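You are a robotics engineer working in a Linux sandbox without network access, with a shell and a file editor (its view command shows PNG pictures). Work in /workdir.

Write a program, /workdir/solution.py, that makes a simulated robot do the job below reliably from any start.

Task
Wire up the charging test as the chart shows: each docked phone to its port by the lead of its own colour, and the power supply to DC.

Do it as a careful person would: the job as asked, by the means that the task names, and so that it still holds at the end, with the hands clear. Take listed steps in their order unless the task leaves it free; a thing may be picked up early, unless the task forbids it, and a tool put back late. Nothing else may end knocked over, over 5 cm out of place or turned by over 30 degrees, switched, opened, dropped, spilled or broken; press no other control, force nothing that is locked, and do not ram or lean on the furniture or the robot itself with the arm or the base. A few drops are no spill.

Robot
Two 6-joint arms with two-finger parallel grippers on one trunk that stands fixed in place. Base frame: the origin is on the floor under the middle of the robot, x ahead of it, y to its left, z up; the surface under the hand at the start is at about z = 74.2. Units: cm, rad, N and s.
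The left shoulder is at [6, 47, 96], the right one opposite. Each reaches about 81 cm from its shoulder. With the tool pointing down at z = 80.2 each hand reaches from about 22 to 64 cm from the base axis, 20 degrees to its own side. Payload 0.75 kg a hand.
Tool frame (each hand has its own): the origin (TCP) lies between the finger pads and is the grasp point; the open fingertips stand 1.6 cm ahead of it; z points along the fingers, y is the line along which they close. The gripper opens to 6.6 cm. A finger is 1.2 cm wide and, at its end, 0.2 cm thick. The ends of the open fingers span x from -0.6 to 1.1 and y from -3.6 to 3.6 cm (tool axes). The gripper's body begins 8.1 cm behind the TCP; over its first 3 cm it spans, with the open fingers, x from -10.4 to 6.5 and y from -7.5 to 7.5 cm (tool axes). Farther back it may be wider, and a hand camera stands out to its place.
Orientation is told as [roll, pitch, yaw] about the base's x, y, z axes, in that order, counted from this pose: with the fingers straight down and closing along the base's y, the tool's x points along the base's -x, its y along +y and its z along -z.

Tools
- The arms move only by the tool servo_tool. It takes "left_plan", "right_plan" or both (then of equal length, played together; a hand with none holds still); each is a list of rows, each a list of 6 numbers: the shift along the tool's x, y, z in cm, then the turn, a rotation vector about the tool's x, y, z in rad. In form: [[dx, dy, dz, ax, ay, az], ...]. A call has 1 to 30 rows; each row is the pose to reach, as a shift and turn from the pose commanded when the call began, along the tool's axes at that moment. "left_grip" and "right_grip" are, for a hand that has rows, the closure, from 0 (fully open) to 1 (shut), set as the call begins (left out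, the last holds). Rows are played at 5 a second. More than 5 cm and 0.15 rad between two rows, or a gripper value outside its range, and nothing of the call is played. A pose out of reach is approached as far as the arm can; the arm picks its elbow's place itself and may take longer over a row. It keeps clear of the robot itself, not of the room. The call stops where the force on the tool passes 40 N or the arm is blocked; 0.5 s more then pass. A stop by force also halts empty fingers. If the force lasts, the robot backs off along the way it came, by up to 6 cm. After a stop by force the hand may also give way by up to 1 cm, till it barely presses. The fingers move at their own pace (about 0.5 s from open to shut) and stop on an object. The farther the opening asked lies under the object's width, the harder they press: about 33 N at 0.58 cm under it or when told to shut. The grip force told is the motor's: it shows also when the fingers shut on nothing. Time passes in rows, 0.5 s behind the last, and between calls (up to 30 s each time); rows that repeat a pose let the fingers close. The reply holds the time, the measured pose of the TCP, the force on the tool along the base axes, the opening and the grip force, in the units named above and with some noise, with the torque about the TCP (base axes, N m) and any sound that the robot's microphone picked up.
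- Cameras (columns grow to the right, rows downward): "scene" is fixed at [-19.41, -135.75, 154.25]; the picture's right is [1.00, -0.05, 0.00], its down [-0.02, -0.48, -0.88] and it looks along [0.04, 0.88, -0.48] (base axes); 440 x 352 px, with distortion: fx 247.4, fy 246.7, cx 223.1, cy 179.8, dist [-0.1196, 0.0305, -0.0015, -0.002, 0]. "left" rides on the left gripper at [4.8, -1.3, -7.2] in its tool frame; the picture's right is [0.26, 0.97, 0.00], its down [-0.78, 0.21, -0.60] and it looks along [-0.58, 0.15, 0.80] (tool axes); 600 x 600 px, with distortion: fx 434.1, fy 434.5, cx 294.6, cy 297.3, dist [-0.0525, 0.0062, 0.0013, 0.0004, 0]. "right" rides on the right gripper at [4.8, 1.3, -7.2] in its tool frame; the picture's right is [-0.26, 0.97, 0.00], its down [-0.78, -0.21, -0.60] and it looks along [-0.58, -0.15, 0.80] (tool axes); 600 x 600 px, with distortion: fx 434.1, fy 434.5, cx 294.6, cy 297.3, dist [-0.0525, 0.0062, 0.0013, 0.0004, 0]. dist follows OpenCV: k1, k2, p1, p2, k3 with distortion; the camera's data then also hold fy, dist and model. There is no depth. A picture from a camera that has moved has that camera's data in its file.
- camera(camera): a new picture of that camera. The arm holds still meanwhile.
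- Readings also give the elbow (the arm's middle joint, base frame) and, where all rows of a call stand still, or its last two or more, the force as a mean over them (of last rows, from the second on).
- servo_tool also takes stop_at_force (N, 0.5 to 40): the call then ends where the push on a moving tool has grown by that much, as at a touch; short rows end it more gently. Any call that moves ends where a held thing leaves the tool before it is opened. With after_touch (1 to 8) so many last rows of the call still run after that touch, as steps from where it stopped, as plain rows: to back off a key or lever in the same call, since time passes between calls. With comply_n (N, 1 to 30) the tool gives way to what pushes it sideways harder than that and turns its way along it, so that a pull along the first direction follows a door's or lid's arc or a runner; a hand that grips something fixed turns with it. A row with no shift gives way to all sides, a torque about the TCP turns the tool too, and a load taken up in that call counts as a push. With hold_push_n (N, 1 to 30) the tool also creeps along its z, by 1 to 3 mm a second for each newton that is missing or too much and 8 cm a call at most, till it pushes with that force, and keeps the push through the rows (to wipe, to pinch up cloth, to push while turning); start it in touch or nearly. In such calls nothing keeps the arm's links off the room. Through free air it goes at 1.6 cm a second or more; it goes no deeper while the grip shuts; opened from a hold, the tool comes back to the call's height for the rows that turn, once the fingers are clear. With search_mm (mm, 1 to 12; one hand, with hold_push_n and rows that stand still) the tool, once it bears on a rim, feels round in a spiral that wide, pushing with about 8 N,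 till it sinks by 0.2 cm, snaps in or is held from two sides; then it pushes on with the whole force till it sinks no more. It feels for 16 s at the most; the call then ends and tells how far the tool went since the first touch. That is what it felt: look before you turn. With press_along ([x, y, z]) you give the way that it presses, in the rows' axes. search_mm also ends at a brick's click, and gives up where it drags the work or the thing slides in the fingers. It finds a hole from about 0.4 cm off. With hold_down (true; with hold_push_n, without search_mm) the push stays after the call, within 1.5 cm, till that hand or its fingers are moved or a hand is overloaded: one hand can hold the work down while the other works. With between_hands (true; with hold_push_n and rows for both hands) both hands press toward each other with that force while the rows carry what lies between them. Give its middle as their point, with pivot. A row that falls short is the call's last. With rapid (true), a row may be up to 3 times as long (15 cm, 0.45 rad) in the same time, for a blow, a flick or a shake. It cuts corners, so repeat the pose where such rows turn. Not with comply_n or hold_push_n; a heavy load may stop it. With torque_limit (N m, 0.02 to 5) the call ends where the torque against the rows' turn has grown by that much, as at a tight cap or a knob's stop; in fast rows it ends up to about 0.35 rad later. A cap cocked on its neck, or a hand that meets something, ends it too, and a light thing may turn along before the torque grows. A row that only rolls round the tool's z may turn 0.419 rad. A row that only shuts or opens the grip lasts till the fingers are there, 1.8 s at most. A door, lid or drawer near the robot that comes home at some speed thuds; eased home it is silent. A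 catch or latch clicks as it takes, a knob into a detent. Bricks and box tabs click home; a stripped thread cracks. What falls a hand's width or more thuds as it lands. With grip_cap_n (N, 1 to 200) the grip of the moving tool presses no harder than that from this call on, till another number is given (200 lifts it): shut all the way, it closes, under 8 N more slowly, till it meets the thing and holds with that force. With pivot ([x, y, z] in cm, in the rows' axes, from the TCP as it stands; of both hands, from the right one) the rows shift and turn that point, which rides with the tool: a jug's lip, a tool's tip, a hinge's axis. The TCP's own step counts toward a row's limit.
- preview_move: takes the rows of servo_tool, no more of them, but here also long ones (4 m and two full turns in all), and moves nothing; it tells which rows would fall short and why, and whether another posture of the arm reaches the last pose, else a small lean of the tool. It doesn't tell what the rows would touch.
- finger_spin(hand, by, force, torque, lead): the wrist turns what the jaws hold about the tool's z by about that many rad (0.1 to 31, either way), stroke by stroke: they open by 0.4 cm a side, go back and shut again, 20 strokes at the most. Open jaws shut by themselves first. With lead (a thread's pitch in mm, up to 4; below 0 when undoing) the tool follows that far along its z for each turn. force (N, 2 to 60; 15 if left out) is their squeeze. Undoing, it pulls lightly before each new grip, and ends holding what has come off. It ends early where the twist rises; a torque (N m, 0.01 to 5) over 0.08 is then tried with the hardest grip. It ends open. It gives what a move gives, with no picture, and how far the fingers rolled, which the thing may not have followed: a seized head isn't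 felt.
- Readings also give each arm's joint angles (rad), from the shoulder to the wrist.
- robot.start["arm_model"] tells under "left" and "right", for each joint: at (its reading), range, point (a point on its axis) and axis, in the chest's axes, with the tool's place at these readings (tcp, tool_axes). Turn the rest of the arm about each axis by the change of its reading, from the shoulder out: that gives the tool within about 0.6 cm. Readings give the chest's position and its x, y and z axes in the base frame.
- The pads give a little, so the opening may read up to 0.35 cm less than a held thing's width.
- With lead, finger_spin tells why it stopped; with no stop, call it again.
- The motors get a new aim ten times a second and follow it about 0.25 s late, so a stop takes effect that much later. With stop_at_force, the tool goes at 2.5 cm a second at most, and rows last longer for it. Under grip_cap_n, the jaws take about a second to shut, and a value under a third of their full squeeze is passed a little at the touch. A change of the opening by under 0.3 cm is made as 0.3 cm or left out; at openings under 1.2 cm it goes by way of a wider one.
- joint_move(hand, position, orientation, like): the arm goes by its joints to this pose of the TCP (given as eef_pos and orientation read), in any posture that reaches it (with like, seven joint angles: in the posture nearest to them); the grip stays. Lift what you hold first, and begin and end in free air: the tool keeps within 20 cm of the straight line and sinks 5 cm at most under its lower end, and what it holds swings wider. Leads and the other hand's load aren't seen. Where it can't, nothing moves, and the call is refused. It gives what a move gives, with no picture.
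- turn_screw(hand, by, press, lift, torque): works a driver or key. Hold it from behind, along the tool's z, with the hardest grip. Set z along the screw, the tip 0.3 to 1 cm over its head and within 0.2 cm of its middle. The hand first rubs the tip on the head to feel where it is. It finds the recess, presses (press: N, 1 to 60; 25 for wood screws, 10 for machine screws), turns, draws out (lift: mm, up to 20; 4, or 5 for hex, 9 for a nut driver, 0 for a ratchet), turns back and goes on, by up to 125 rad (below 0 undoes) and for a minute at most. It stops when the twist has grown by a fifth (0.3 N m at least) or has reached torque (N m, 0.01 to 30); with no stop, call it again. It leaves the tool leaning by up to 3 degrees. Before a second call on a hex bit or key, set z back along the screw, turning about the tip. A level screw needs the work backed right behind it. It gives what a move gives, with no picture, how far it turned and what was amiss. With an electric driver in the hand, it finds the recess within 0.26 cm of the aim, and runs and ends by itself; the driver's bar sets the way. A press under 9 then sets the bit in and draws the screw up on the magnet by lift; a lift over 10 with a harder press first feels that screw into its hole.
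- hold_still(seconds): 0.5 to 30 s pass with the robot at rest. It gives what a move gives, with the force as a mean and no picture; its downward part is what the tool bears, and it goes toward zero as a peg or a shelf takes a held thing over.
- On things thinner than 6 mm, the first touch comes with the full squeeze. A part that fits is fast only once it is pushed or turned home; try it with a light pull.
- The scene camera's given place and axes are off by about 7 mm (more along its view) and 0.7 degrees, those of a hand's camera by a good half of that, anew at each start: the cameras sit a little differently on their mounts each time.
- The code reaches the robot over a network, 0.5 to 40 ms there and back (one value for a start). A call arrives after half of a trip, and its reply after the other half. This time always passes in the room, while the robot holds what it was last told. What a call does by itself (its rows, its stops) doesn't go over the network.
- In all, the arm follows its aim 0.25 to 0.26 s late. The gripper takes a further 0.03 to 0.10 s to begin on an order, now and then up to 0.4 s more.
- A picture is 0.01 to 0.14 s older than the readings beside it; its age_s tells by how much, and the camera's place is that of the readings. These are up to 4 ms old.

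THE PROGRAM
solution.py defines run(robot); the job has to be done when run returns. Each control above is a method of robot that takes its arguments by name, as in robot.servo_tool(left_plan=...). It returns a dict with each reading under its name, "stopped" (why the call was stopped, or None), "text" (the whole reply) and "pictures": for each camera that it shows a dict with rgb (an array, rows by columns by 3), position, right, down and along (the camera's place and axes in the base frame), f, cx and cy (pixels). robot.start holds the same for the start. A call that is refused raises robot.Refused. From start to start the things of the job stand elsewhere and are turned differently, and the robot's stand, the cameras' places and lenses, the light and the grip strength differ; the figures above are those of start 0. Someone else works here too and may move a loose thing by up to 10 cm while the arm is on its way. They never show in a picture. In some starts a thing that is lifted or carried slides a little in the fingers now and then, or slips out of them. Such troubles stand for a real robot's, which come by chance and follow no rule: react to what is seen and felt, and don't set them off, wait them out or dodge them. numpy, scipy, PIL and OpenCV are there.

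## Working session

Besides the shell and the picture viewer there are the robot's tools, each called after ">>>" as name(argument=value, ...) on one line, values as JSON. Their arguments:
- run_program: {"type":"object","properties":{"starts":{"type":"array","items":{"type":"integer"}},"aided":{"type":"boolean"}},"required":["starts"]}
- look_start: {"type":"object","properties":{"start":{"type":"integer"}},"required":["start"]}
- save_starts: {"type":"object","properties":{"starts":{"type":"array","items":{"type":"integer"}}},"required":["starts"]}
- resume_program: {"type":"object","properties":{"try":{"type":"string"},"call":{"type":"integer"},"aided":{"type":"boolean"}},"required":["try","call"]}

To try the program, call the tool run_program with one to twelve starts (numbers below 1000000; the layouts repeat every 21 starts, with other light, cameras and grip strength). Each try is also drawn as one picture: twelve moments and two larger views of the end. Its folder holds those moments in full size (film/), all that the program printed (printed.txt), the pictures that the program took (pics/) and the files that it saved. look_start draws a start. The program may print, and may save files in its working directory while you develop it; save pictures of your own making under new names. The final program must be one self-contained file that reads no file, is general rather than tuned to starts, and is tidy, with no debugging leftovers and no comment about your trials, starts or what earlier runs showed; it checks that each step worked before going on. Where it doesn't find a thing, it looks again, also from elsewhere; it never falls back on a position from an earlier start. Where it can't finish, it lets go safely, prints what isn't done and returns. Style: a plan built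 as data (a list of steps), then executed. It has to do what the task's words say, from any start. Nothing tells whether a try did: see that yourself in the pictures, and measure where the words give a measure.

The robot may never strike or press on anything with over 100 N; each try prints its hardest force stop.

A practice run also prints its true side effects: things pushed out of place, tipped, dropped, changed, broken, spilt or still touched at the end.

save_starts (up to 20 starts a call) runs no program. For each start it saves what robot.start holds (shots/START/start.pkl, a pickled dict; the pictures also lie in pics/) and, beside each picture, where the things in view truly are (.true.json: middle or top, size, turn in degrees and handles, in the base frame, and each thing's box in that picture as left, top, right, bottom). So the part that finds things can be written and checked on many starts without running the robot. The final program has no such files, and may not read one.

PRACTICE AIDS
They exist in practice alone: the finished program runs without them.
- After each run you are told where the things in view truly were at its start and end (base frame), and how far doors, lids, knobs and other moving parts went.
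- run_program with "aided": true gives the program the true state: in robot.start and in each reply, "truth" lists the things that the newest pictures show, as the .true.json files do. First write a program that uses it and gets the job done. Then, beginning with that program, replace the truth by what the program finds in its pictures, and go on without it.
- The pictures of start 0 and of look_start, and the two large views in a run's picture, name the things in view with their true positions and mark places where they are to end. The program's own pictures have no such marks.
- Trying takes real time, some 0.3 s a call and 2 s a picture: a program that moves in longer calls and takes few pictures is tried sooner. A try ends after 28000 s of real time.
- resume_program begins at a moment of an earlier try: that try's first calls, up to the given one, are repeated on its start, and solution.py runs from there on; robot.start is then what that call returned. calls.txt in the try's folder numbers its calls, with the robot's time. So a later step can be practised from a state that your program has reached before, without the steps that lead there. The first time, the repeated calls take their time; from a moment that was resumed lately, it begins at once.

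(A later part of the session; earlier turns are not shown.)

```bash
cd /workdir; for d in runs/058_*; do echo "== $d"; cat $d/printed.txt; done; cd dev; python3 endv.py '058_*' 5 280; cat src/9_job.py
```

```text
== runs/058_start326
== runs/058_start327
red slim plug into the red phone: it is held fast
red slim plug into the red phone: it is held fast
== runs/058_start328
== runs/058_start329
blue wide plug into port 3: it has slid too far in the fingers
== runs/058_start330
== runs/058_start331
red slim plug into the red phone: it is held fast
== runs/058_start332
== runs/058_start333
== runs/058_start334
== runs/058_start335
# ------------------------------------------------------------ knowing the bench

PLUGS = {colour: [Plug(colour, "slim"), Plug(colour, "wide")] for colour in HUES}
PLUGS["black"] = [Plug("black", "round")]
SURVEY = [((-22, 28, 23), 0, -15), ((-21, 8, 24), 0, 0), ((-16, 6, 11), 25, 20), ((-14, 26, 11), 25, -35)]
SWEEP = grid([-20, -8], [-40, -24, -8, 8, 24, 40], [0])
SLANTS = [(0, 28), (28, 0)]
CHART_SPOTS = CHART_MIDDLE + grid([6], [-10, -20, 0, -28, 8]) @ [CHART_UP, Y]


class Bench:
    """Looks at the bench, and remembers which plugs are home and where the others were last seen."""

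    def __init__(self, robot):
        self.robot = robot
        self.arms = [Arm(robot, name) for name in HANDS]
        self.calibration = Calibration(self.arms)
        self.sightings, self.home, self.ajar, self.latched = [], [], {}, {}
        self.phones = {colour: np.zeros(len(DOCKS)) for colour in HUES}
        self.rows = {}

    @property
    def boxes(self):
        """What the fingers must keep off: the rig, and the plugs in it with the stiff ends of their leads."""
        plugs = [[apply(link.socket, [(-5, -1, -0.6), (0, 1, 0.6)])] for link in self.home + list(self.ajar)]
        return np.vstack([RIG_BOXES] + plugs)

    @property
    def pops(self):
        """How often a plug has been heard to come out of a socket."""
        return sum(arm.pops for arm in self.arms)

    def use(self, arm):
        """Gets the other arm out of this one's way."""
        for other in self.arms:
            if other is not arm:
                other.park()
        return arm

    def nearest_arm(self, point):
        return max(self.arms, key=lambda arm: arm.slack(tool_pose(point, (0, 0, 0))))

    def look(self, arm):
        view = arm.view()
        self.calibration.see_rig(arm, view)
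        return view

    def look_at(self, arm, point, distance, tilt=0, lean=0):
        """A view of a point from above, or as much more from the front as the arm's reach needs."""
        poses = [arm.vantage(point, distance, (tilt + more) * DEG, lean * DEG) for more in (0, 8, 16, 24)]
        self.use(arm).travel(next((pose for pose in poses if arm.slack(pose) > 0), poses[-1]), opening=OPEN_WIDTH)
        if not arm.near(arm.aim):
            arm.reset()
        return self.look(arm)

    def take_in(self, arm, view):
        """Learns all that a view with an open hand shows. Tells whether it shows the rig."""
        self.calibration.see_fingers(arm, view)
        if not self.calibration.see_rig(arm, view):
            return False
        for colour, counts in dock_colours(view).items():
            self.phones[colour] += counts
        self.note_rows(view)
        if view.camera[2, 3] > 22:
            for colour in PLUGS:
                self.note(view, colour)
        return True

    def survey(self):
        """Calibrates each arm on the rig, noting all else on the way. Returns each phone's dock."""
        found = {arm: int(self.take_in(arm, arm.view(self.robot.start["pictures"][arm.name]))) for arm in self.arms}
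        for aside in (0, 8, -8):
            for arm in [arm for arm in self.arms if aside == 0 or found[arm] < 3]:
                for place, tilt, yaw in SURVEY:
                    place = np.add(place, aside * Y) * [1, arm.side, 1]
                    place[2] = place[2] if found[arm] > 1 else max(place[2], 22)
                    self.use(arm).travel(tool_pose(place, (0, -tilt * DEG, arm.side * yaw * DEG)))
                    found[arm] += self.take_in(arm, arm.view())
        phones = pair_off(self.phones, DOCKS, 6)
        if min(found.values()) < 3 or phones is None:
            raise Trouble("the cameras do not make out the charger and the docked phones")
        return phones

    def note_rows(self, view):
        for colour, likenesses in read_rows(view).items():
            if likenesses.max() > self.rows.get(colour, np.zeros(1)).max():
                self.rows[colour] = likenesses

    def read_chart(self):
        """The port that the chart gives for each colour."""
        views = [(arm, spot, 50) for spot in CHART_SPOTS for arm in self.arms]
        views.sort(key=lambda view: -min(view[0].slack(view[0].vantage(*view[1:], 45 * DEG)), 2))
        while not pair_off(self.rows, DIGITS, 0.6):
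            if not views:
                raise Trouble("the chart cannot be read")
            self.note_rows(self.look_at(*views.pop(0), 45))
        return pair_off(self.rows, DIGITS, 0.6)

    def loose(self, plug):
        """How many plugs of this sort are not in a socket."""
        return (2 if plug.colour == "black" else 1) - sum(link.plug is plug for link in self.home)

    def note(self, view, colour, expected=None):
        """Remembers and returns the loose plugs of a colour in the view.

        An expected one may be half hidden, and a wide one that has rolled onto its edge looks like a slim one.
        """
        plugs = [plug for plug in PLUGS[colour] if self.loose(plug)]
        if not plugs:
            return []
        known = [old for old in self.sightings if old.plug.colour == colour]
        fresh = []
        for new in find_plugs(view, plugs, self.boxes, [old.place for old in known if old.score >= SURE]):
            on_mat = abs(new.place[1]) < MAT_SIDE and MAT_FRONT - 3 < new.place[0] < -0.8
            in_place = expected and np.linalg.norm(new.place - expected.place) < 2.5
            if in_place and (new.score < 0.7 or expected.score == CERTAIN and new.plug is not expected.plug):
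                turned = abs(wrap(heading(new.pose) - heading(expected.pose))) > 2
                fresh.append(Sighting(expected.plug, expected.pose if turned else new.pose, max(new.score, SURE)))
            elif on_mat or new.score > 0.7:
                fresh.append(new)
        self.forget(expected, *(old for old in known if old.gone_from(view)))
        for new in reversed(fresh):
            only = new.score > 0.8 and self.loose(new.plug) == 1
            same = [old for old in self.sightings if old.plug.colour == colour
                    and (np.linalg.norm(new.place - old.place) < 2 or only and old.plug is new.plug)]
            if new.score >= SURE or all(old.score < SURE for old in same):
                self.forget(*same)
                self.sightings.append(new)
        return fresh

    def forget(self, *sightings):
        self.sightings = [kept for kept in self.sightings if all(kept is not other for other in sightings)]

    def known(self, plug, least=SURE):
        """The likeliest sightings of the loose plugs of this sort."""
        sightings = [seen for seen in self.sightings if seen.plug is plug and seen.score >= least]
        return sorted(sightings, key=lambda seen: -seen.score)[:self.loose(plug)]

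    def recall(self, link, least=SURE):
        """The likeliest sighting of the link's plug; of a lead's two like ends, the one to the link's side."""
        return max(self.known(link.plug, least), key=lambda seen: link.side * seen.place[1], default=None)

    def sweep(self, colour, near):
        """Looks over the mat for plugs of a colour, one view at a time, outward from this point."""
        for point in sorted(SWEEP, key=lambda point: np.linalg.norm(point - near)):
            yield self.note(self.look_at(self.nearest_arm(point), point, 28), colour)

    def locate(self, link):
        """A fresh sighting of the link's plug from above, with its view."""
        plug, known = link.plug, self.recall(link)
        sweep = self.sweep(plug.colour, known.place if known else link.socket[:3, 3])
        for _ in range(len(SWEEP) + 8):
            if len(self.known(plug)) < self.loose(plug) and next(sweep, None) is not None:
                continue
            known = self.recall(link, FAINT)
            if known is None:
                break
            count = len(self.known(plug, FAINT))
            choice = choose_grasp(self.arms, known, link.seat, self.boxes)
            view = self.look_at(choice[0].arm if choice else self.nearest_arm(known.place), known.place, 22)
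            fresh = self.note(view, plug.colour, known)
            for colour in PLUGS.keys() - {plug.colour}:
                self.note(view, colour)
            known = self.recall(link, FAINT)
            if any(known is sighting for sighting in fresh) and len(self.known(plug, FAINT)) >= count:
                return known, view
        raise Hopeless("it is nowhere to be seen")

    def surroundings(self, sighting, view):
        """What lies around a plug. Where a lead that is plugged in comes near it, more views tell where that hangs."""
        around = Surroundings(view, sighting)
        if self.home and around.crowded:
            arm = next(arm for arm in self.arms if not arm.parked)
            around.plumb([self.look_at(arm, sighting.place - 2 * X, 24, *slant) for slant in SLANTS])
        return around

    def clear_place(self, grasp, link, sighting, view=None, leftmost=MAT_SIDE):
        """A clear place on the mat to which this grasp can bring a plug, and from which it can be plugged in."""
        tethers = [other.socket[:3, 3] for other in self.home if other.plug.colour == link.plug.colour]
        start = grasp.drawn(sighting.level)
        places, costs = resting_places(self.arms, grasp, link.seat, start, tethers, link.on_edge_at, leftmost)
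        view = view or self.look_at(grasp.arm, np.median(places[:, :3, 3], axis=0) + 2 * X, 27)
        room = grid(np.arange(-3.5, 3.1, 0.25), np.arange(-2.6, 2.7, 0.2), [-0.2])
        weights = np.exp(-0.5 * ((room[:, 0] / 2) ** 2 + (room[:, 1] / 1.8) ** 2))
        points = np.array([apply(pose, room) for pose in places])
        blocked = np.maximum(view.at(clutter_in(view), points), 0.2 * (1 - view.at(view.clear, points)))
        for index in np.argsort(costs + 40 * blocked @ weights / weights.sum()):
            if grasp.strain(places[index], self.boxes) < np.inf:
                return places[index]
        raise Trouble("there is no place to set it down")

    def inspect(self, link, arm=None):
        """Looks whether the link's plug is home, stands out of its socket, or is not there. Returns the view.

        One that cannot be made out counts as home if it snapped in and nothing has popped out since.
        """
        self.ajar.pop(link, None)
        self.home = [other for other in self.home if other is not link]
        point = link.seat[:3, 3] - X
        for aside in (0, 4, -4):
            view = self.look_at(arm if arm and not aside else self.nearest_arm(point), point + aside * Y, 18)
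            seen = find_in_seat(view, link.plug, link.seat)
            if link.done_by(seen):
                self.ajar.pop(link, None)
                self.home.append(link)
                return view
            if link.begun_by(seen):
                self.ajar[link] = seen
        if link not in self.ajar and self.latched.get(link) == self.pops:
            self.home.append(link)
        return view

    def look_over(self, links):
        """Inspects all these links from left to right, with one view for neighbours where it serves."""
        view = None
        for link in sorted(links, key=lambda link: -link.socket[1, 3]):
            if view is None or link not in self.home or not link.done_by(find_in_seat(view, link.plug, link.seat)):
                view = self.inspect(link)


# --------------------------------------------------------------- handling plugs

PUSHES = (4, 8, 12, 15, 17, 19, 21, 23, 25, 27, 30)


class Hold:
    """A plug in a hand, with its pose in the tool's axes; lean makes up for the way the arm yields at a touch."""

    def __init__(self, bench, grasp, pose):
        self.bench, self.arm, self.plug = bench, grasp.arm, grasp.plug.between(grasp.arm.width)
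        along = unit(pose[:3, 0] * [1, 0, 1])
        across = Y * np.sign(pose[1, 1])
        self.held = frame(pose[:3, 3] * [1, 0, 1], np.c_[along, across, np.cross(along, across)])
        self.cov = spread(inv(self.arm.mount) @ self.held, [0.1, 0.04, 0.08, 0.03, 0.05, 0.02])
        self.lean = np.array([0.06 * self.arm.side, 0.02])
        self.support, self.misses = 0.45, 0

    def check(self):
        if not self.plug.fills(self.arm.width):
            raise Trouble("it is no longer squarely in the fingers")

    def measure(self, doubt):
        """Finds the plug anew in a picture that shows it plainly; doubt is how far it may have slid."""
        self.check()
        arm, view = self.arm, self.bench.look(self.arm)
        sides = (int(np.sign(arm.mount[1, 3])),) if self.plug.colour in HUES else (1, -1)
        mask_fingers(view, inv(arm.mount), arm.width, 2, sides)
        guess = inv(arm.mount) @ self.held
        slide = np.array([1, 0.2, 1, 0.2, 1, 0.2])
        pose, cov, support = refine(view, self.plug, guess, self.cov + spread(guess, slide * doubt))
        if support < PLAIN:
            wider = refine(view, self.plug, guess, self.cov + spread(guess, [0.3, 0.04, 0.2, 0.04, 0.2, 0.04]), True)
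            if wider[2] > CRISP:
                pose, cov, support = wider
        if support > min(PLAIN, self.support):
            self.held, self.cov, self.support = arm.mount @ pose, cov, support
        self.misses = 0 if support > 0.45 else self.misses + 1
        if self.misses == 3:
            raise Trouble("it does not lie in the fingers as it should")

    def tool_for(self, socket, offset):
        """The tool's pose that puts the plug's tip this far from the socket, square to it."""
        return socket @ frame(offset) @ inv(self.held @ self.plug.nose)

    def tip(self, socket):
        return (inv(socket) @ self.arm.pose @ self.held @ self.plug.nose)[:3, 3]

    def check_way(self, socket):
        seated = self.tool_for(socket, self.plug.kind.tip * X)
        blocked = meets(apply(seated, hand_points(self.arm.width)) - 0.3 * X, RIG_BOXES)
        if blocked or self.arm.slack(seated) < 0.1 or tool_angles(seated)[1] < -54 * DEG:
            raise Trouble("it has slid too far in the fingers")

    def approach(self, socket):
        """Brings the tip to the socket's mouth in a steady forward run. Tells whether it is centred there."""
        arm = self.arm
        arm.move(self.tool_for(socket, (-5, 0, 0.8)), self.tool_for(socket, (-3, 0, 0)), pace=1.2, rest=0)
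        arm.nudge(np.r_[1.3, -self.tip(socket)[1:]])
        self.measure(0.06)
        self.check_way(socket)
        tip = self.tip(socket)
        for _ in range(16):
            arm.nudge(np.r_[0.22, np.clip(0.5 * (self.lean - tip[1:]), -0.12, 0.12)])
            before, tip = tip, self.tip(socket)
< truncated lines 300-338 >
... for a black plug's
        arm.travel(self.tool_for(socket, (-5.5, 0, height)), 8, pace=2.5)
        arm.snapped = False
        for _ in range(5):
            self.measure(0.04)
            if self.approach(socket):
                self.push(socket)
            if arm.snapped or not self.withdraw(socket):
                self.bench.latched[link] = self.bench.pops if arm.snapped else None
                return
            arm.move(self.tool_for(socket, (-5.5, 0, 1.5)), pace=1)
        raise Trouble("it does not go in")


def let_go(arm):
    arm.grip(arm.width + 0.8)
    back = -arm.pose[:3, 2] * [1, 1, 0]
    arm.move(shifted(arm.aimed, 3 * Z), shifted(arm.pose, 8 * Z + 4 * back), pace=1.5)


def lower(grasp, place, height=6):
    """Carries a plug at this height to a place on the mat; one that dangles is trailed backward as it lands."""
    arm, goal = grasp.arm, place @ grasp.tool
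    slope = (height + grasp.dangle - goal[2, 3]) * Z - 0.8 * place[:3, :3] @ grasp.spot[:3, 3]
    arm.travel(shifted(goal, slope), height, pace=2.5, rest=0)
    arm.move(shifted(goal, 2 * slope / slope[2]), pace=2.5)
    arm.move(shifted(arm.aimed, (goal - arm.pose)[:3, 3]), pace=0.7)


def tip_over(bench, grasp, place, way):
    """Sets down a plug that was taken standing on its edge, leaning to this side so that it falls flat."""
    if place is None:
        raise Trouble("it is not squarely in the fingers")
    poses = [shifted(place, roll * Z) @ frame(turn=way * roll * X) for roll in (0.6, 0.4, 0.2)]
    lower(grasp, next((pose for pose in poses if grasp.strain(pose, bench.boxes) < np.inf), place))


def abandon(bench, grasp, start):
    """Lays whatever the hand still holds back where it came from, but clear of the sockets."""
    arm, held = grasp.arm, grasp.arm.width > 0.03
    pose = start @ frame(-1.5 * X) if held else arm.pose @ inv(grasp.tool)
    place = lying(grasp.plug, (np.clip(pose[0, 3], -22, -8), pose[1, 3]), heading(pose))
    bench.sightings.append(Sighting(grasp.plug, place, CERTAIN))
    try:
        if held:
            if arm.pose[0, 3] > -6:
                arm.nudge(-3 * X)
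            lower(grasp, place, 9)
    finally:
        let_go(arm)


def slacken(bench, grasp, pose):
    """Moves a plug that is held askew back along its lead, which eases the twist on it."""
    back = -3 * pose[:3, 0]
    if grasp.strain(shifted(pose, back), bench.boxes) < np.inf and pose[0, 3] + back[0] > MAT_FRONT:
        grasp.arm.nudge(back + 0.2 * Z)


def take(bench, grasp, sighting):
    """Closes in on a plug by sight and shuts the fingers on it. Returns its pose in the tool's axes."""
    arm, seen = grasp.arm, sighting
    goal, up = grasp.pose_of(seen) @ grasp.tool, Z
    arm.travel(shifted(goal, 4 * Z), 10, opening=grasp.opening)
    if not arm.near(arm.aim):
        raise Trouble("the hand did not get there")
    if grasp.by_body:
        seen, cov = find_again(bench.look(arm), seen)
        goal, up = grasp.suited_to(seen, bench.boxes)
    arm.move(shifted(goal, 2.5 * up), shifted(goal, 1.2 * up), pace=1.5)
    if grasp.by_body:
        seen, _ = find_again(bench.look(arm), seen, cov)
        goal, up = grasp.suited_to(seen, bench.boxes)
    arm.correct(shifted(goal, np.clip((arm.pose - goal)[2, 3], 0.8, 1.1) * up))
    arm.settle(goal)
    arm.grip(0)
    least, most = (0.55, 2 * grasp.half + 0.6) if grasp.by_body else (0.02, 0.7)
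    if not least < arm.width < most:
        raise Trouble("the fingers did not close on it")
    return inv(arm.pose) @ seen.pose


def tow(arm, way, tilt=0.0):
    """Pulls what the hand holds this far, bit by bit and without bearing down; eases off if it does not follow."""
    for _ in range(4):
        if arm.force[2] > 0:
            arm.nudge(min(0.2 + 0.05 * arm.force[2], 0.8) * Z)
    start, aimed = arm.pose, arm.aimed
    for part in np.linspace(0, 1, int(np.linalg.norm(way) / 1.8) + 2)[1:]:
        arm.move(shifted(aimed, part * way) @ frame(turn=-part * tilt * Y), pace=1, rest=0)
        if (shifted(start, part * way) - arm.pose)[:3, 3] @ unit(way) > 2 or -arm.force @ unit(way) > 12.5:
            arm.glide(arm.joints)
            raise Trouble("it is held fast")


def unplug(arm, point):
    """Pulls the plug at this point straight out of its socket, harder and harder."""
    posture, start = arm.joints, arm.pose
    for force in PUSHES:
        arm.press(posture, -force, point, 2)
        if (start - arm.pose)[0, 3] > 1.1:
            arm.move(shifted(start, -3.5 * X), pace=1)
            return
    arm.glide(arm.joints)
    raise Trouble("it does not come out")


def pick_up(bench, grasp, sighting):
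    """Takes a plug, draws it out of whatever it is in or under, and lifts it. Returns its pose in the tool's axes."""
    arm = bench.use(grasp.arm)
    try:
        held = take(bench, grasp, sighting)
        if grasp.by_body and arm.width > 2 * grasp.half + 0.03:
            slacken(bench, grasp, sighting.level)
            raise Trouble("it did not lie flat")
        if sighting.in_socket:
            unplug(arm, sighting.place + 1.5 * X)
        elif grasp.drag:
            tow(arm, (grasp.drawn(sighting.level) - sighting.level)[:3, 3] + 0.2 * Z)
        arm.move(shifted(arm.aimed, (4.9 + grasp.dangle) * Z), pace=1.3)
    except Exception:
        if sighting.score <= SURE and arm.width < 0.55:
            bench.forget(sighting)
        let_go(arm)
        raise
    bench.forget(sighting)
    return held


@contextmanager
def carrying(bench, grasp, sighting):
    """Picks a plug up and lets go of it afterwards; after any trouble, back where it came from."""
    held = pick_up(bench, grasp, sighting)
    try:
        yield held
    except Exception:
        abandon(bench, grasp, grasp.drawn(sighting.level))
        raise
    let_go(grasp.arm)


# -------------------------------------------------------------------- the job

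MOST_GOES, MOST_FAILURES, MOST_DRAWS, ROUNDS = 10, 4, 2, 3
REARED = 75 * DEG  # the hand reaches highest with its fingers pointing ahead


@dataclass(eq=False)
class Link:
    """A plug and the socket it belongs in; of a lead's two like ends, it is the one to this side."""
    plug: Plug
    name: str
    socket: np.ndarray
    side: int = 1
    drawn_out: int = 0
    on_edge_at: list = field(default_factory=list)

    def __str__(self):
        return f"{self.plug} into {self.name}"

    @property
    def seat(self):
        return self.socket @ frame(-self.plug.kind.half[0] * X)

    def done_by(self, sighting):
        return sighting.score > SURE and np.linalg.norm(sighting.place - self.seat[:3, 3]) < 0.25

    def begun_by(self, sighting):
        tip = (inv(self.socket) @ sighting.pose @ self.plug.nose)[:3, 3]
        return sighting.score > SURE and tip[0] > -0.2 and np.abs(tip[1:]).max() < 0.5


def harm(bench, first, later):
    """How likely the first link's lead is to fall across the later link's plug, to twist it or to drag it away."""
    moved, waiting = bench.recall(first), bench.recall(later)
    if first is later or moved is None or waiting is None:
        return 0.0
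    parts = np.linspace(0, 1, 30)
    start, end = first.socket[:2, 3] - (3, 0), apply(moved.level, -11 * X)[:2]
    misses = np.linalg.norm(start + parts[:, None] * (end - start) - waiting.place[:2], axis=1)
    cover = np.max(np.exp(-0.5 * (misses / (2.5 + 1.5 * parts)) ** 2) * np.interp(parts, [0, 0.4], [3, 1]))
    if first.plug.colour != later.plug.colour:
        return cover
    stop = handover(bench.arms, waiting, later.seat)
    loops = (moved.place[1] - waiting.place[1]) * (first.socket[1, 3] - later.socket[1, 3]) < 0
    span = 0 if stop is None else max(np.linalg.norm(stop - first.socket[:3, 3]) - 15, 0)
    twist_risk = (3 if loops else 1) * (0.8 * (stop is not None) + 0.0045 * span ** 2)
    return cover + twist_risk + 0.04 * max(np.linalg.norm(waiting.place - first.socket[:3, 3]) - 25, 0)


def tidiest(bench, links):
    """The links in the order in which the fewest loose plugs get buried."""
    harms = np.array([[harm(bench, first, later) for later in links] for first in links])
    orders = np.array(list(itertools.permutations(range(len(links)))))
    first, later = np.triu_indices(len(links), 1)
    hands = np.array([bench.nearest_arm(link.socket[:3, 3]).side for link in links])
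    costs = harms[orders[:, first], orders[:, later]].sum(1) + 0.005 * np.abs(np.diff(hands[orders])).sum(1)
    return [links[index] for index in orders[np.argmin(costs)]]


def wiring(phones, chart):
    """The links to make: both ends of the phones' leads, and both ends of the supply's."""
    def port(plug, name):
        return Link(plug, f"port {name}", frame((CHARGER[0][0], PORTS[name], PORT_Z)))

    leads = []
    for colour, name in chart.items():
        slim, wide = PLUGS[colour]
        leads += [Link(slim, f"the {colour} phone", frame((0, phones[colour], DOCK_SOCKET_Z))), port(wide, name)]
    plug, = PLUGS["black"]
    return leads, [port(plug, "DC"), Link(plug, "the supply", frame((SUPPLY[0][0], OUTLET, OUTLET_Z)), side=-1)]


def choose(bench, arms, link, failed=(), detour=2.0):
    """Where the link's plug is, a view of it, how to take it, and whether it can then be plugged in at once."""
    sighting, view = (bench.ajar.pop(link), None) if link in bench.ajar else bench.locate(link)
    around = view and bench.surroundings(sighting, view)
    choice = choose_grasp(arms, sighting, link.seat, bench.boxes, around, failed, detour)
    if choice is None:
        raise Hopeless("no hand can get at it")
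    return (sighting, view, *choice)


def handle(bench, link, sighting, view, grasp, place, go=0):
    """Takes a plug and lays it at this place; with no place, plugs it in unless it was standing on its edge."""
    arm = grasp.arm
    with carrying(bench, grasp, sighting) as held:
        if grasp.by_body and not link.plug.fills(arm.width):
            link.on_edge_at.append(sighting.place)
            place = bench.clear_place(grasp, link, sighting, view) if place is None and view else place
            tip_over(bench, grasp, place, (-1) ** go)
        elif place is None:
            Hold(bench, grasp, held).plug_in(link, sighting)
        else:
            lower(grasp, place)
    if place is None:
        bench.inspect(link, arm)
    else:
        bench.sightings.append(Sighting(link.plug, place, CERTAIN))


def lay_aside(bench, link):
    """Lays a plug of the supply's lead where the phones' leads will not come down on it."""
    leftmost = OUTLET + 2 + 3.5 * link.side
    sighting, view, grasp, _ = choose(bench, [bench.nearest_arm((-14, leftmost, 0))], link, detour=0)
    handle(bench, link, sighting, view, grasp, bench.clear_place(grasp, link, sighting, leftmost=leftmost))


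def hoisting_pose(bench, arm, link, mate):
    """Where to hold a lead up by its mate, so that the link's plug hangs near its socket but off the other leads."""
    poses = [tool_pose((-9, y, LEAD + 4), (0, -REARED, 0)) for y in range(-34, 35) if abs(y - mate.seat[1, 3]) > 8]

    def cost(pose):
        crowd = sum(abs((pose - other.socket)[1, 3]) < 8 for other in bench.home)
        return arm.strain(pose, 2) + 0.05 * abs((pose - link.socket)[1, 3]) + 0.4 * crowd

    return min(poses, key=cost)


def draw_out(bench, link, mate):
    """Frees a plug that is lost or tangled: unplugs its lead's other end, lifts the lead clear, and lays it out."""
    bench.forget(*bench.known(link.plug, FAINT))
    link.drawn_out += 1
    link.on_edge_at.clear()
    bench.home.remove(mate)
    bench.ajar[mate] = Sighting(mate.plug, mate.seat, CERTAIN, in_socket=True)
    try:
        sighting, _, grasp, _ = choose(bench, bench.arms, mate, detour=np.inf)
        arm, top = grasp.arm, hoisting_pose(bench, grasp.arm, link, mate)
        with carrying(bench, grasp, sighting) as held:
            tow(arm, (top - arm.pose)[:3, 3], REARED - grasp.tilt)
            arm.move(frame((-22, top[1, 3], 26)) @ grasp.tool, pace=1.5)
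            Hold(bench, grasp, held).plug_in(mate, sighting)
    except Trouble as trouble:
        print(f"drawing out the {link.plug}: {trouble}")
    bench.inspect(mate)


def work_at(bench, link):
    """Has goes at a link until its plug is seen to be home, or too many in a row have failed."""
    failed = []
    for go in range(MOST_GOES):
        if link in bench.home or len(failed) == MOST_FAILURES:
            return
        grasp = None
        try:
            sighting, view, grasp, direct = choose(bench, bench.arms, link, failed, 2 + 0.5 * go)
            place = None if direct else bench.clear_place(grasp, link, sighting)
            handle(bench, link, sighting, view, grasp, place, go)
            failed.clear()
        except Trouble as trouble:
            print(f"{link}: {trouble}")
            if isinstance(trouble, Hopeless):
                return
            failed += [grasp] if grasp else []


def connect(bench, link):
    """Makes a link; if its plug cannot be had as it lies, by way of the lead's other end."""
    work_at(bench, link)
    mate = next((other for other in bench.home if other.plug.colour == link.plug.colour), None)
    if mate and link not in bench.home and link.drawn_out < MOST_DRAWS:
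        draw_out(bench, link, mate)
        work_at(bench, mate)
        work_at(bench, link)


def review(bench, links):
    """Looks over these links, and makes good what is amiss."""
    bench.look_over(links)
    for _ in range(ROUNDS):
        if any(link not in bench.home for link in links):
            for link in links:
                connect(bench, link)
            bench.look_over(links)


def stand_clear(_, arm):
    arm.park()


def make_plan(bench, leads, power):
    """The steps, each an action and what it acts on: first the phones are wired up, then the supply."""
    leads = tidiest(bench, leads)
    in_the_way = sum(harm(bench, link, power[0]) for link in leads) > 1.5
    return ([(lay_aside, link) for link in reversed(power) if in_the_way and bench.recall(link).place[1] > OUTLET + 4]
            + [(connect, link) for link in leads] + [(review, leads)]
            + [(connect, link) for link in power] + [(review, leads + power)])


def execute(bench, plan):
    """Does the steps in their order, each once more if anything breaks it off."""
    for action, subject in plan:
        for _ in range(2):
            try:
                action(bench, subject)
                break
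            except Exception as trouble:
                print(f"{action.__name__}: {trouble}")


def run(robot):
    bench = Bench(robot)
    leads, power, plan = [], [], []
    try:
        leads, power = wiring(bench.survey(), bench.read_chart())
        plan = make_plan(bench, leads, power)
    except Trouble as trouble:
        print("Not done: any of the wiring, as", trouble)
    execute(bench, plan + [(stand_clear, arm) for arm in bench.arms])
    for link in leads + power:
        if link not in bench.home:
            print("Not done:", link)
```

View /workdir/dev/z.png

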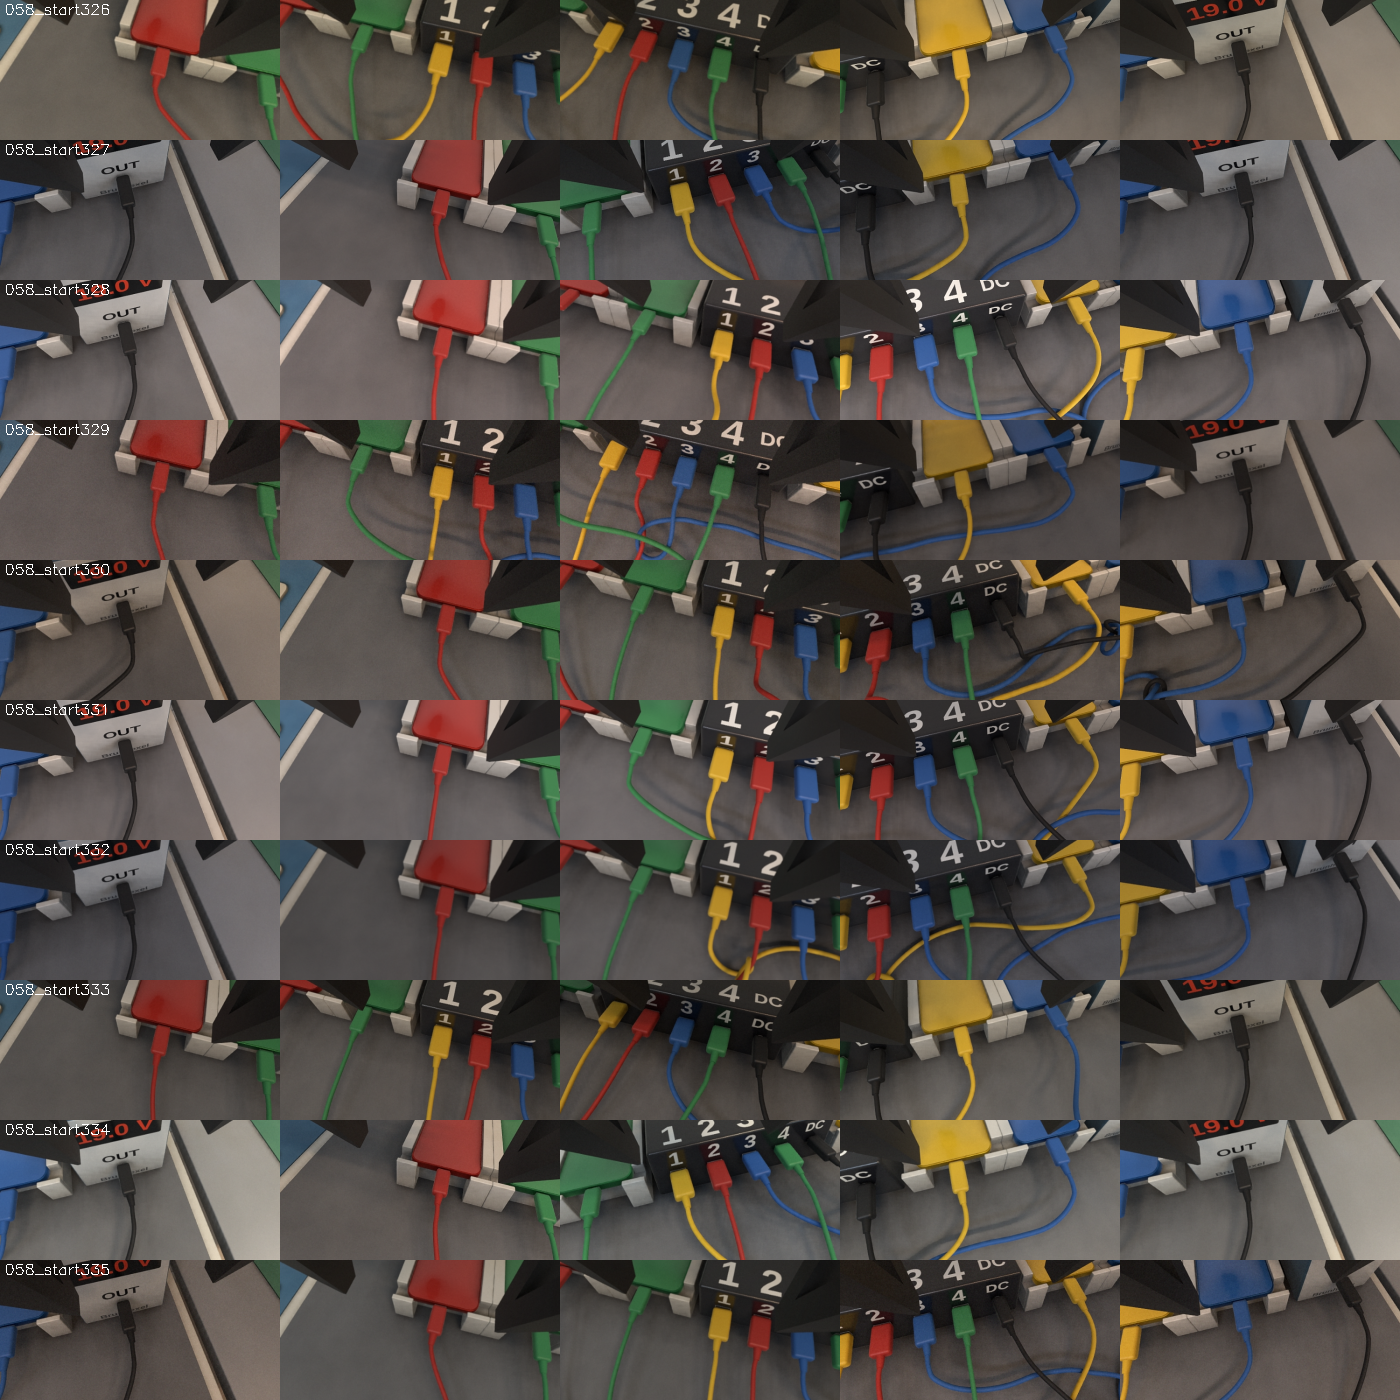

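View /workdir/runs/058_start330/film.png

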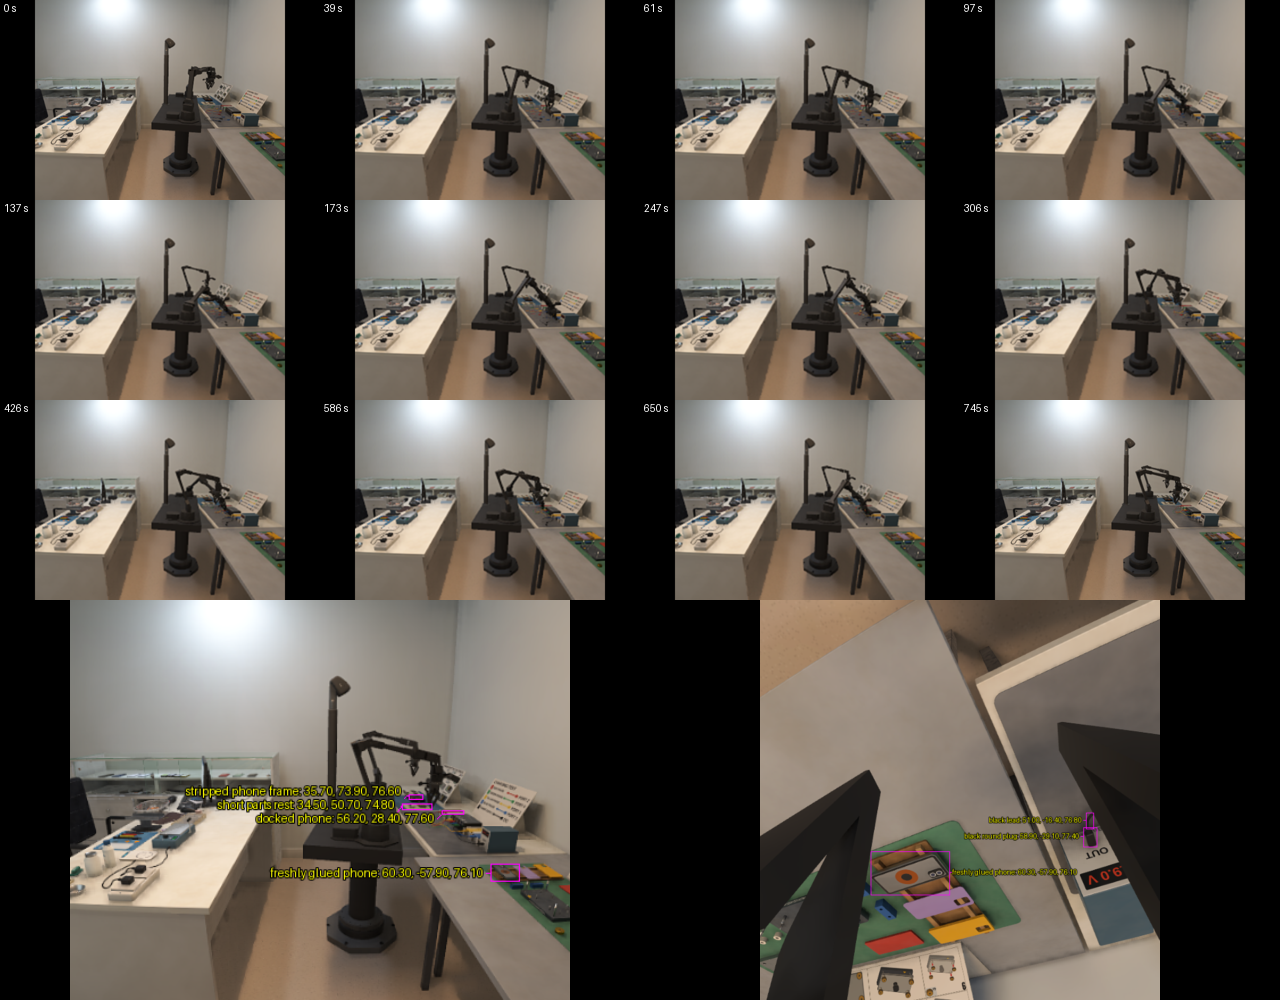

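View /workdir/runs/058_start327/film.png

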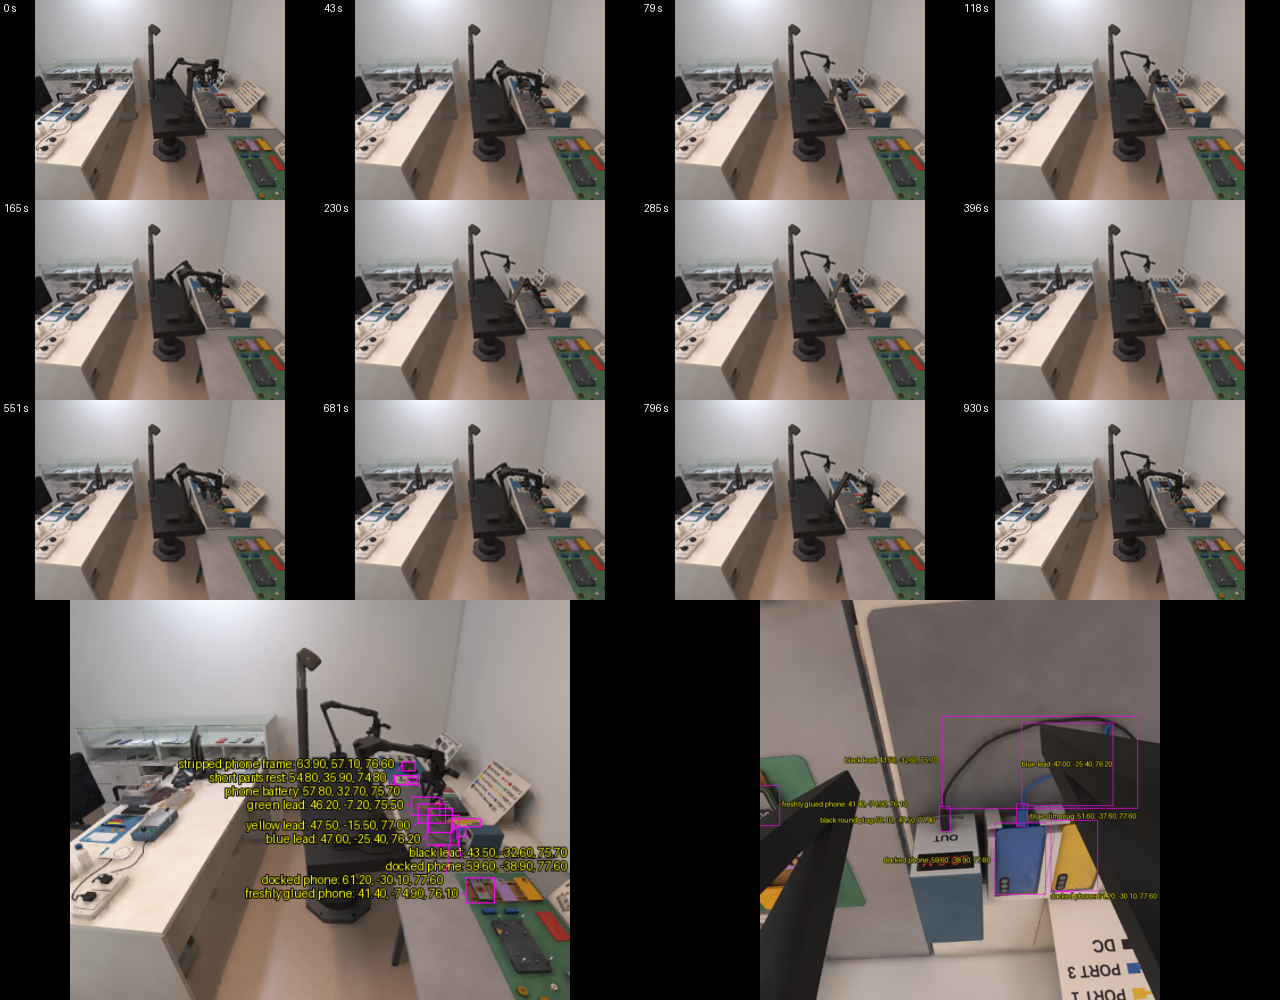

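```bash
cd /workdir; ls runs/058_start330 runs/058_start330/film; ls runs/058_start330/pics | tail -8; tail -5 runs/058_start330/calls.txt; grep -il -E "thud|pop|crack" runs/05[78]_*/calls.txt | head; grep -n -E "open\(|pickle|imwrite|imread|truth|np\.load|np\.save" solution.py; sed -n 1,30p solution.py
```

```text
runs/058_start330:
calls.txt
film
film.png
pics
printed.txt
solution.py

runs/058_start330/film:
00_0s.png
01_39s.png
02_61s.png
03_97s.png
04_137s.png
05_173s.png
06_247s.png
07_306s.png
08_426s.png
09_586s.png
10_650s.png
11_745s.png
619_left.json
619_left.png
621_left.json
621_left.png
624_right.json
624_right.png
626_right.json
626_right.png
571 738.0 s servo_tool
572 738.0 s camera
573 740.4 s servo_tool
574 740.4 s camera
575 744.9 s servo_tool
"""Wire up the charging test as its chart shows.

Lengths are in cm, angles in rad and forces in N; a pose is a 4x4 matrix.
The rig frame lies on the mat under the middle of the charger's front, with x
into the rig, y to the left and z up. A plug's frame lies in the middle of its
body, with x toward its metal tip.
"""
import copy
import itertools
from contextlib import contextmanager
from dataclasses import dataclass, field

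import cv2
import numpy as np
from scipy.optimize import linear_sum_assignment
from scipy.spatial.transform import Rotation

HANDS = ("left", "right")
MAT_Z = 74.2
X, Y, Z = np.eye(3)
DEG = np.pi / 180
FINGERS_DOWN = np.diag([-1.0, 1.0, -1.0])


class Trouble(Exception):
    """A step did not work."""


class Hopeless(Trouble):
    """A step cannot be done as things lie now."""
```

```bash
cd /workdir; ls runs/058_start327/pics | wc -l; ls runs/058_start331/pics | wc -l; cat dev/lastp.py; python3 - <<'E'
import glob,cv2,numpy as np,os
for s in (327,331):
    fs=sorted(glob.glob(f'/workdir/runs/058_start{s}/pics/*_left.png')+glob.glob(f'/workdir/runs/058_start{s}/pics/*_right.png'),key=lambda f:int(os.path.basename(f).split('_')[0]))
    print(s,len(fs))
    ims=[]
    for f in fs:
        im=cv2.resize(cv2.imread(f),(130,130),interpolation=cv2.INTER_AREA)
        cv2.putText(im,os.path.basename(f)[:5],(2,12),0,0.4,(255,255,255),1)
        ims.append(im)
    c=13
    while len(ims)%c: ims.append(np.zeros_like(ims[0]))
    cv2.imwrite(f'/workdir/dev/all{s}.png',np.vstack([np.hstack(ims[i:i+c]) for i in range(0,len(ims),c)]))
E
```

```text
316
312
"""lastp.py cols size RUNDIR a b [RUNDIR a b]: pictures a..b (python slice, by order) of untraced runs"""
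import sys,glob,cv2,numpy as np
cols,size=map(int,sys.argv[1:3]); ims=[]; A=sys.argv[3:]
for d,a,b in zip(A[::3],A[1::3],A[2::3]):
    fs=sorted(glob.glob('/workdir/runs/'+d+'/pics/*.png'),key=lambda f:int(f.split('/')[-1].split('_')[0]))
    for k,f in list(enumerate(fs))[int(a):int(b) or None]:
        im=cv2.resize(cv2.imread(f)[::-1,::-1],(size,size),interpolation=cv2.INTER_AREA)
        cv2.putText(im,f"#{k} "+f.split('/')[-1][:-4],(4,14),0,.5,(255,0,255),1); ims.append(im)
while len(ims)%cols: ims.append(0*ims[0])
cv2.imwrite('/workdir/dev/z.png',np.vstack([np.hstack(ims[i:i+cols]) for i in range(0,len(ims),cols)]))
327 157
331 155
```

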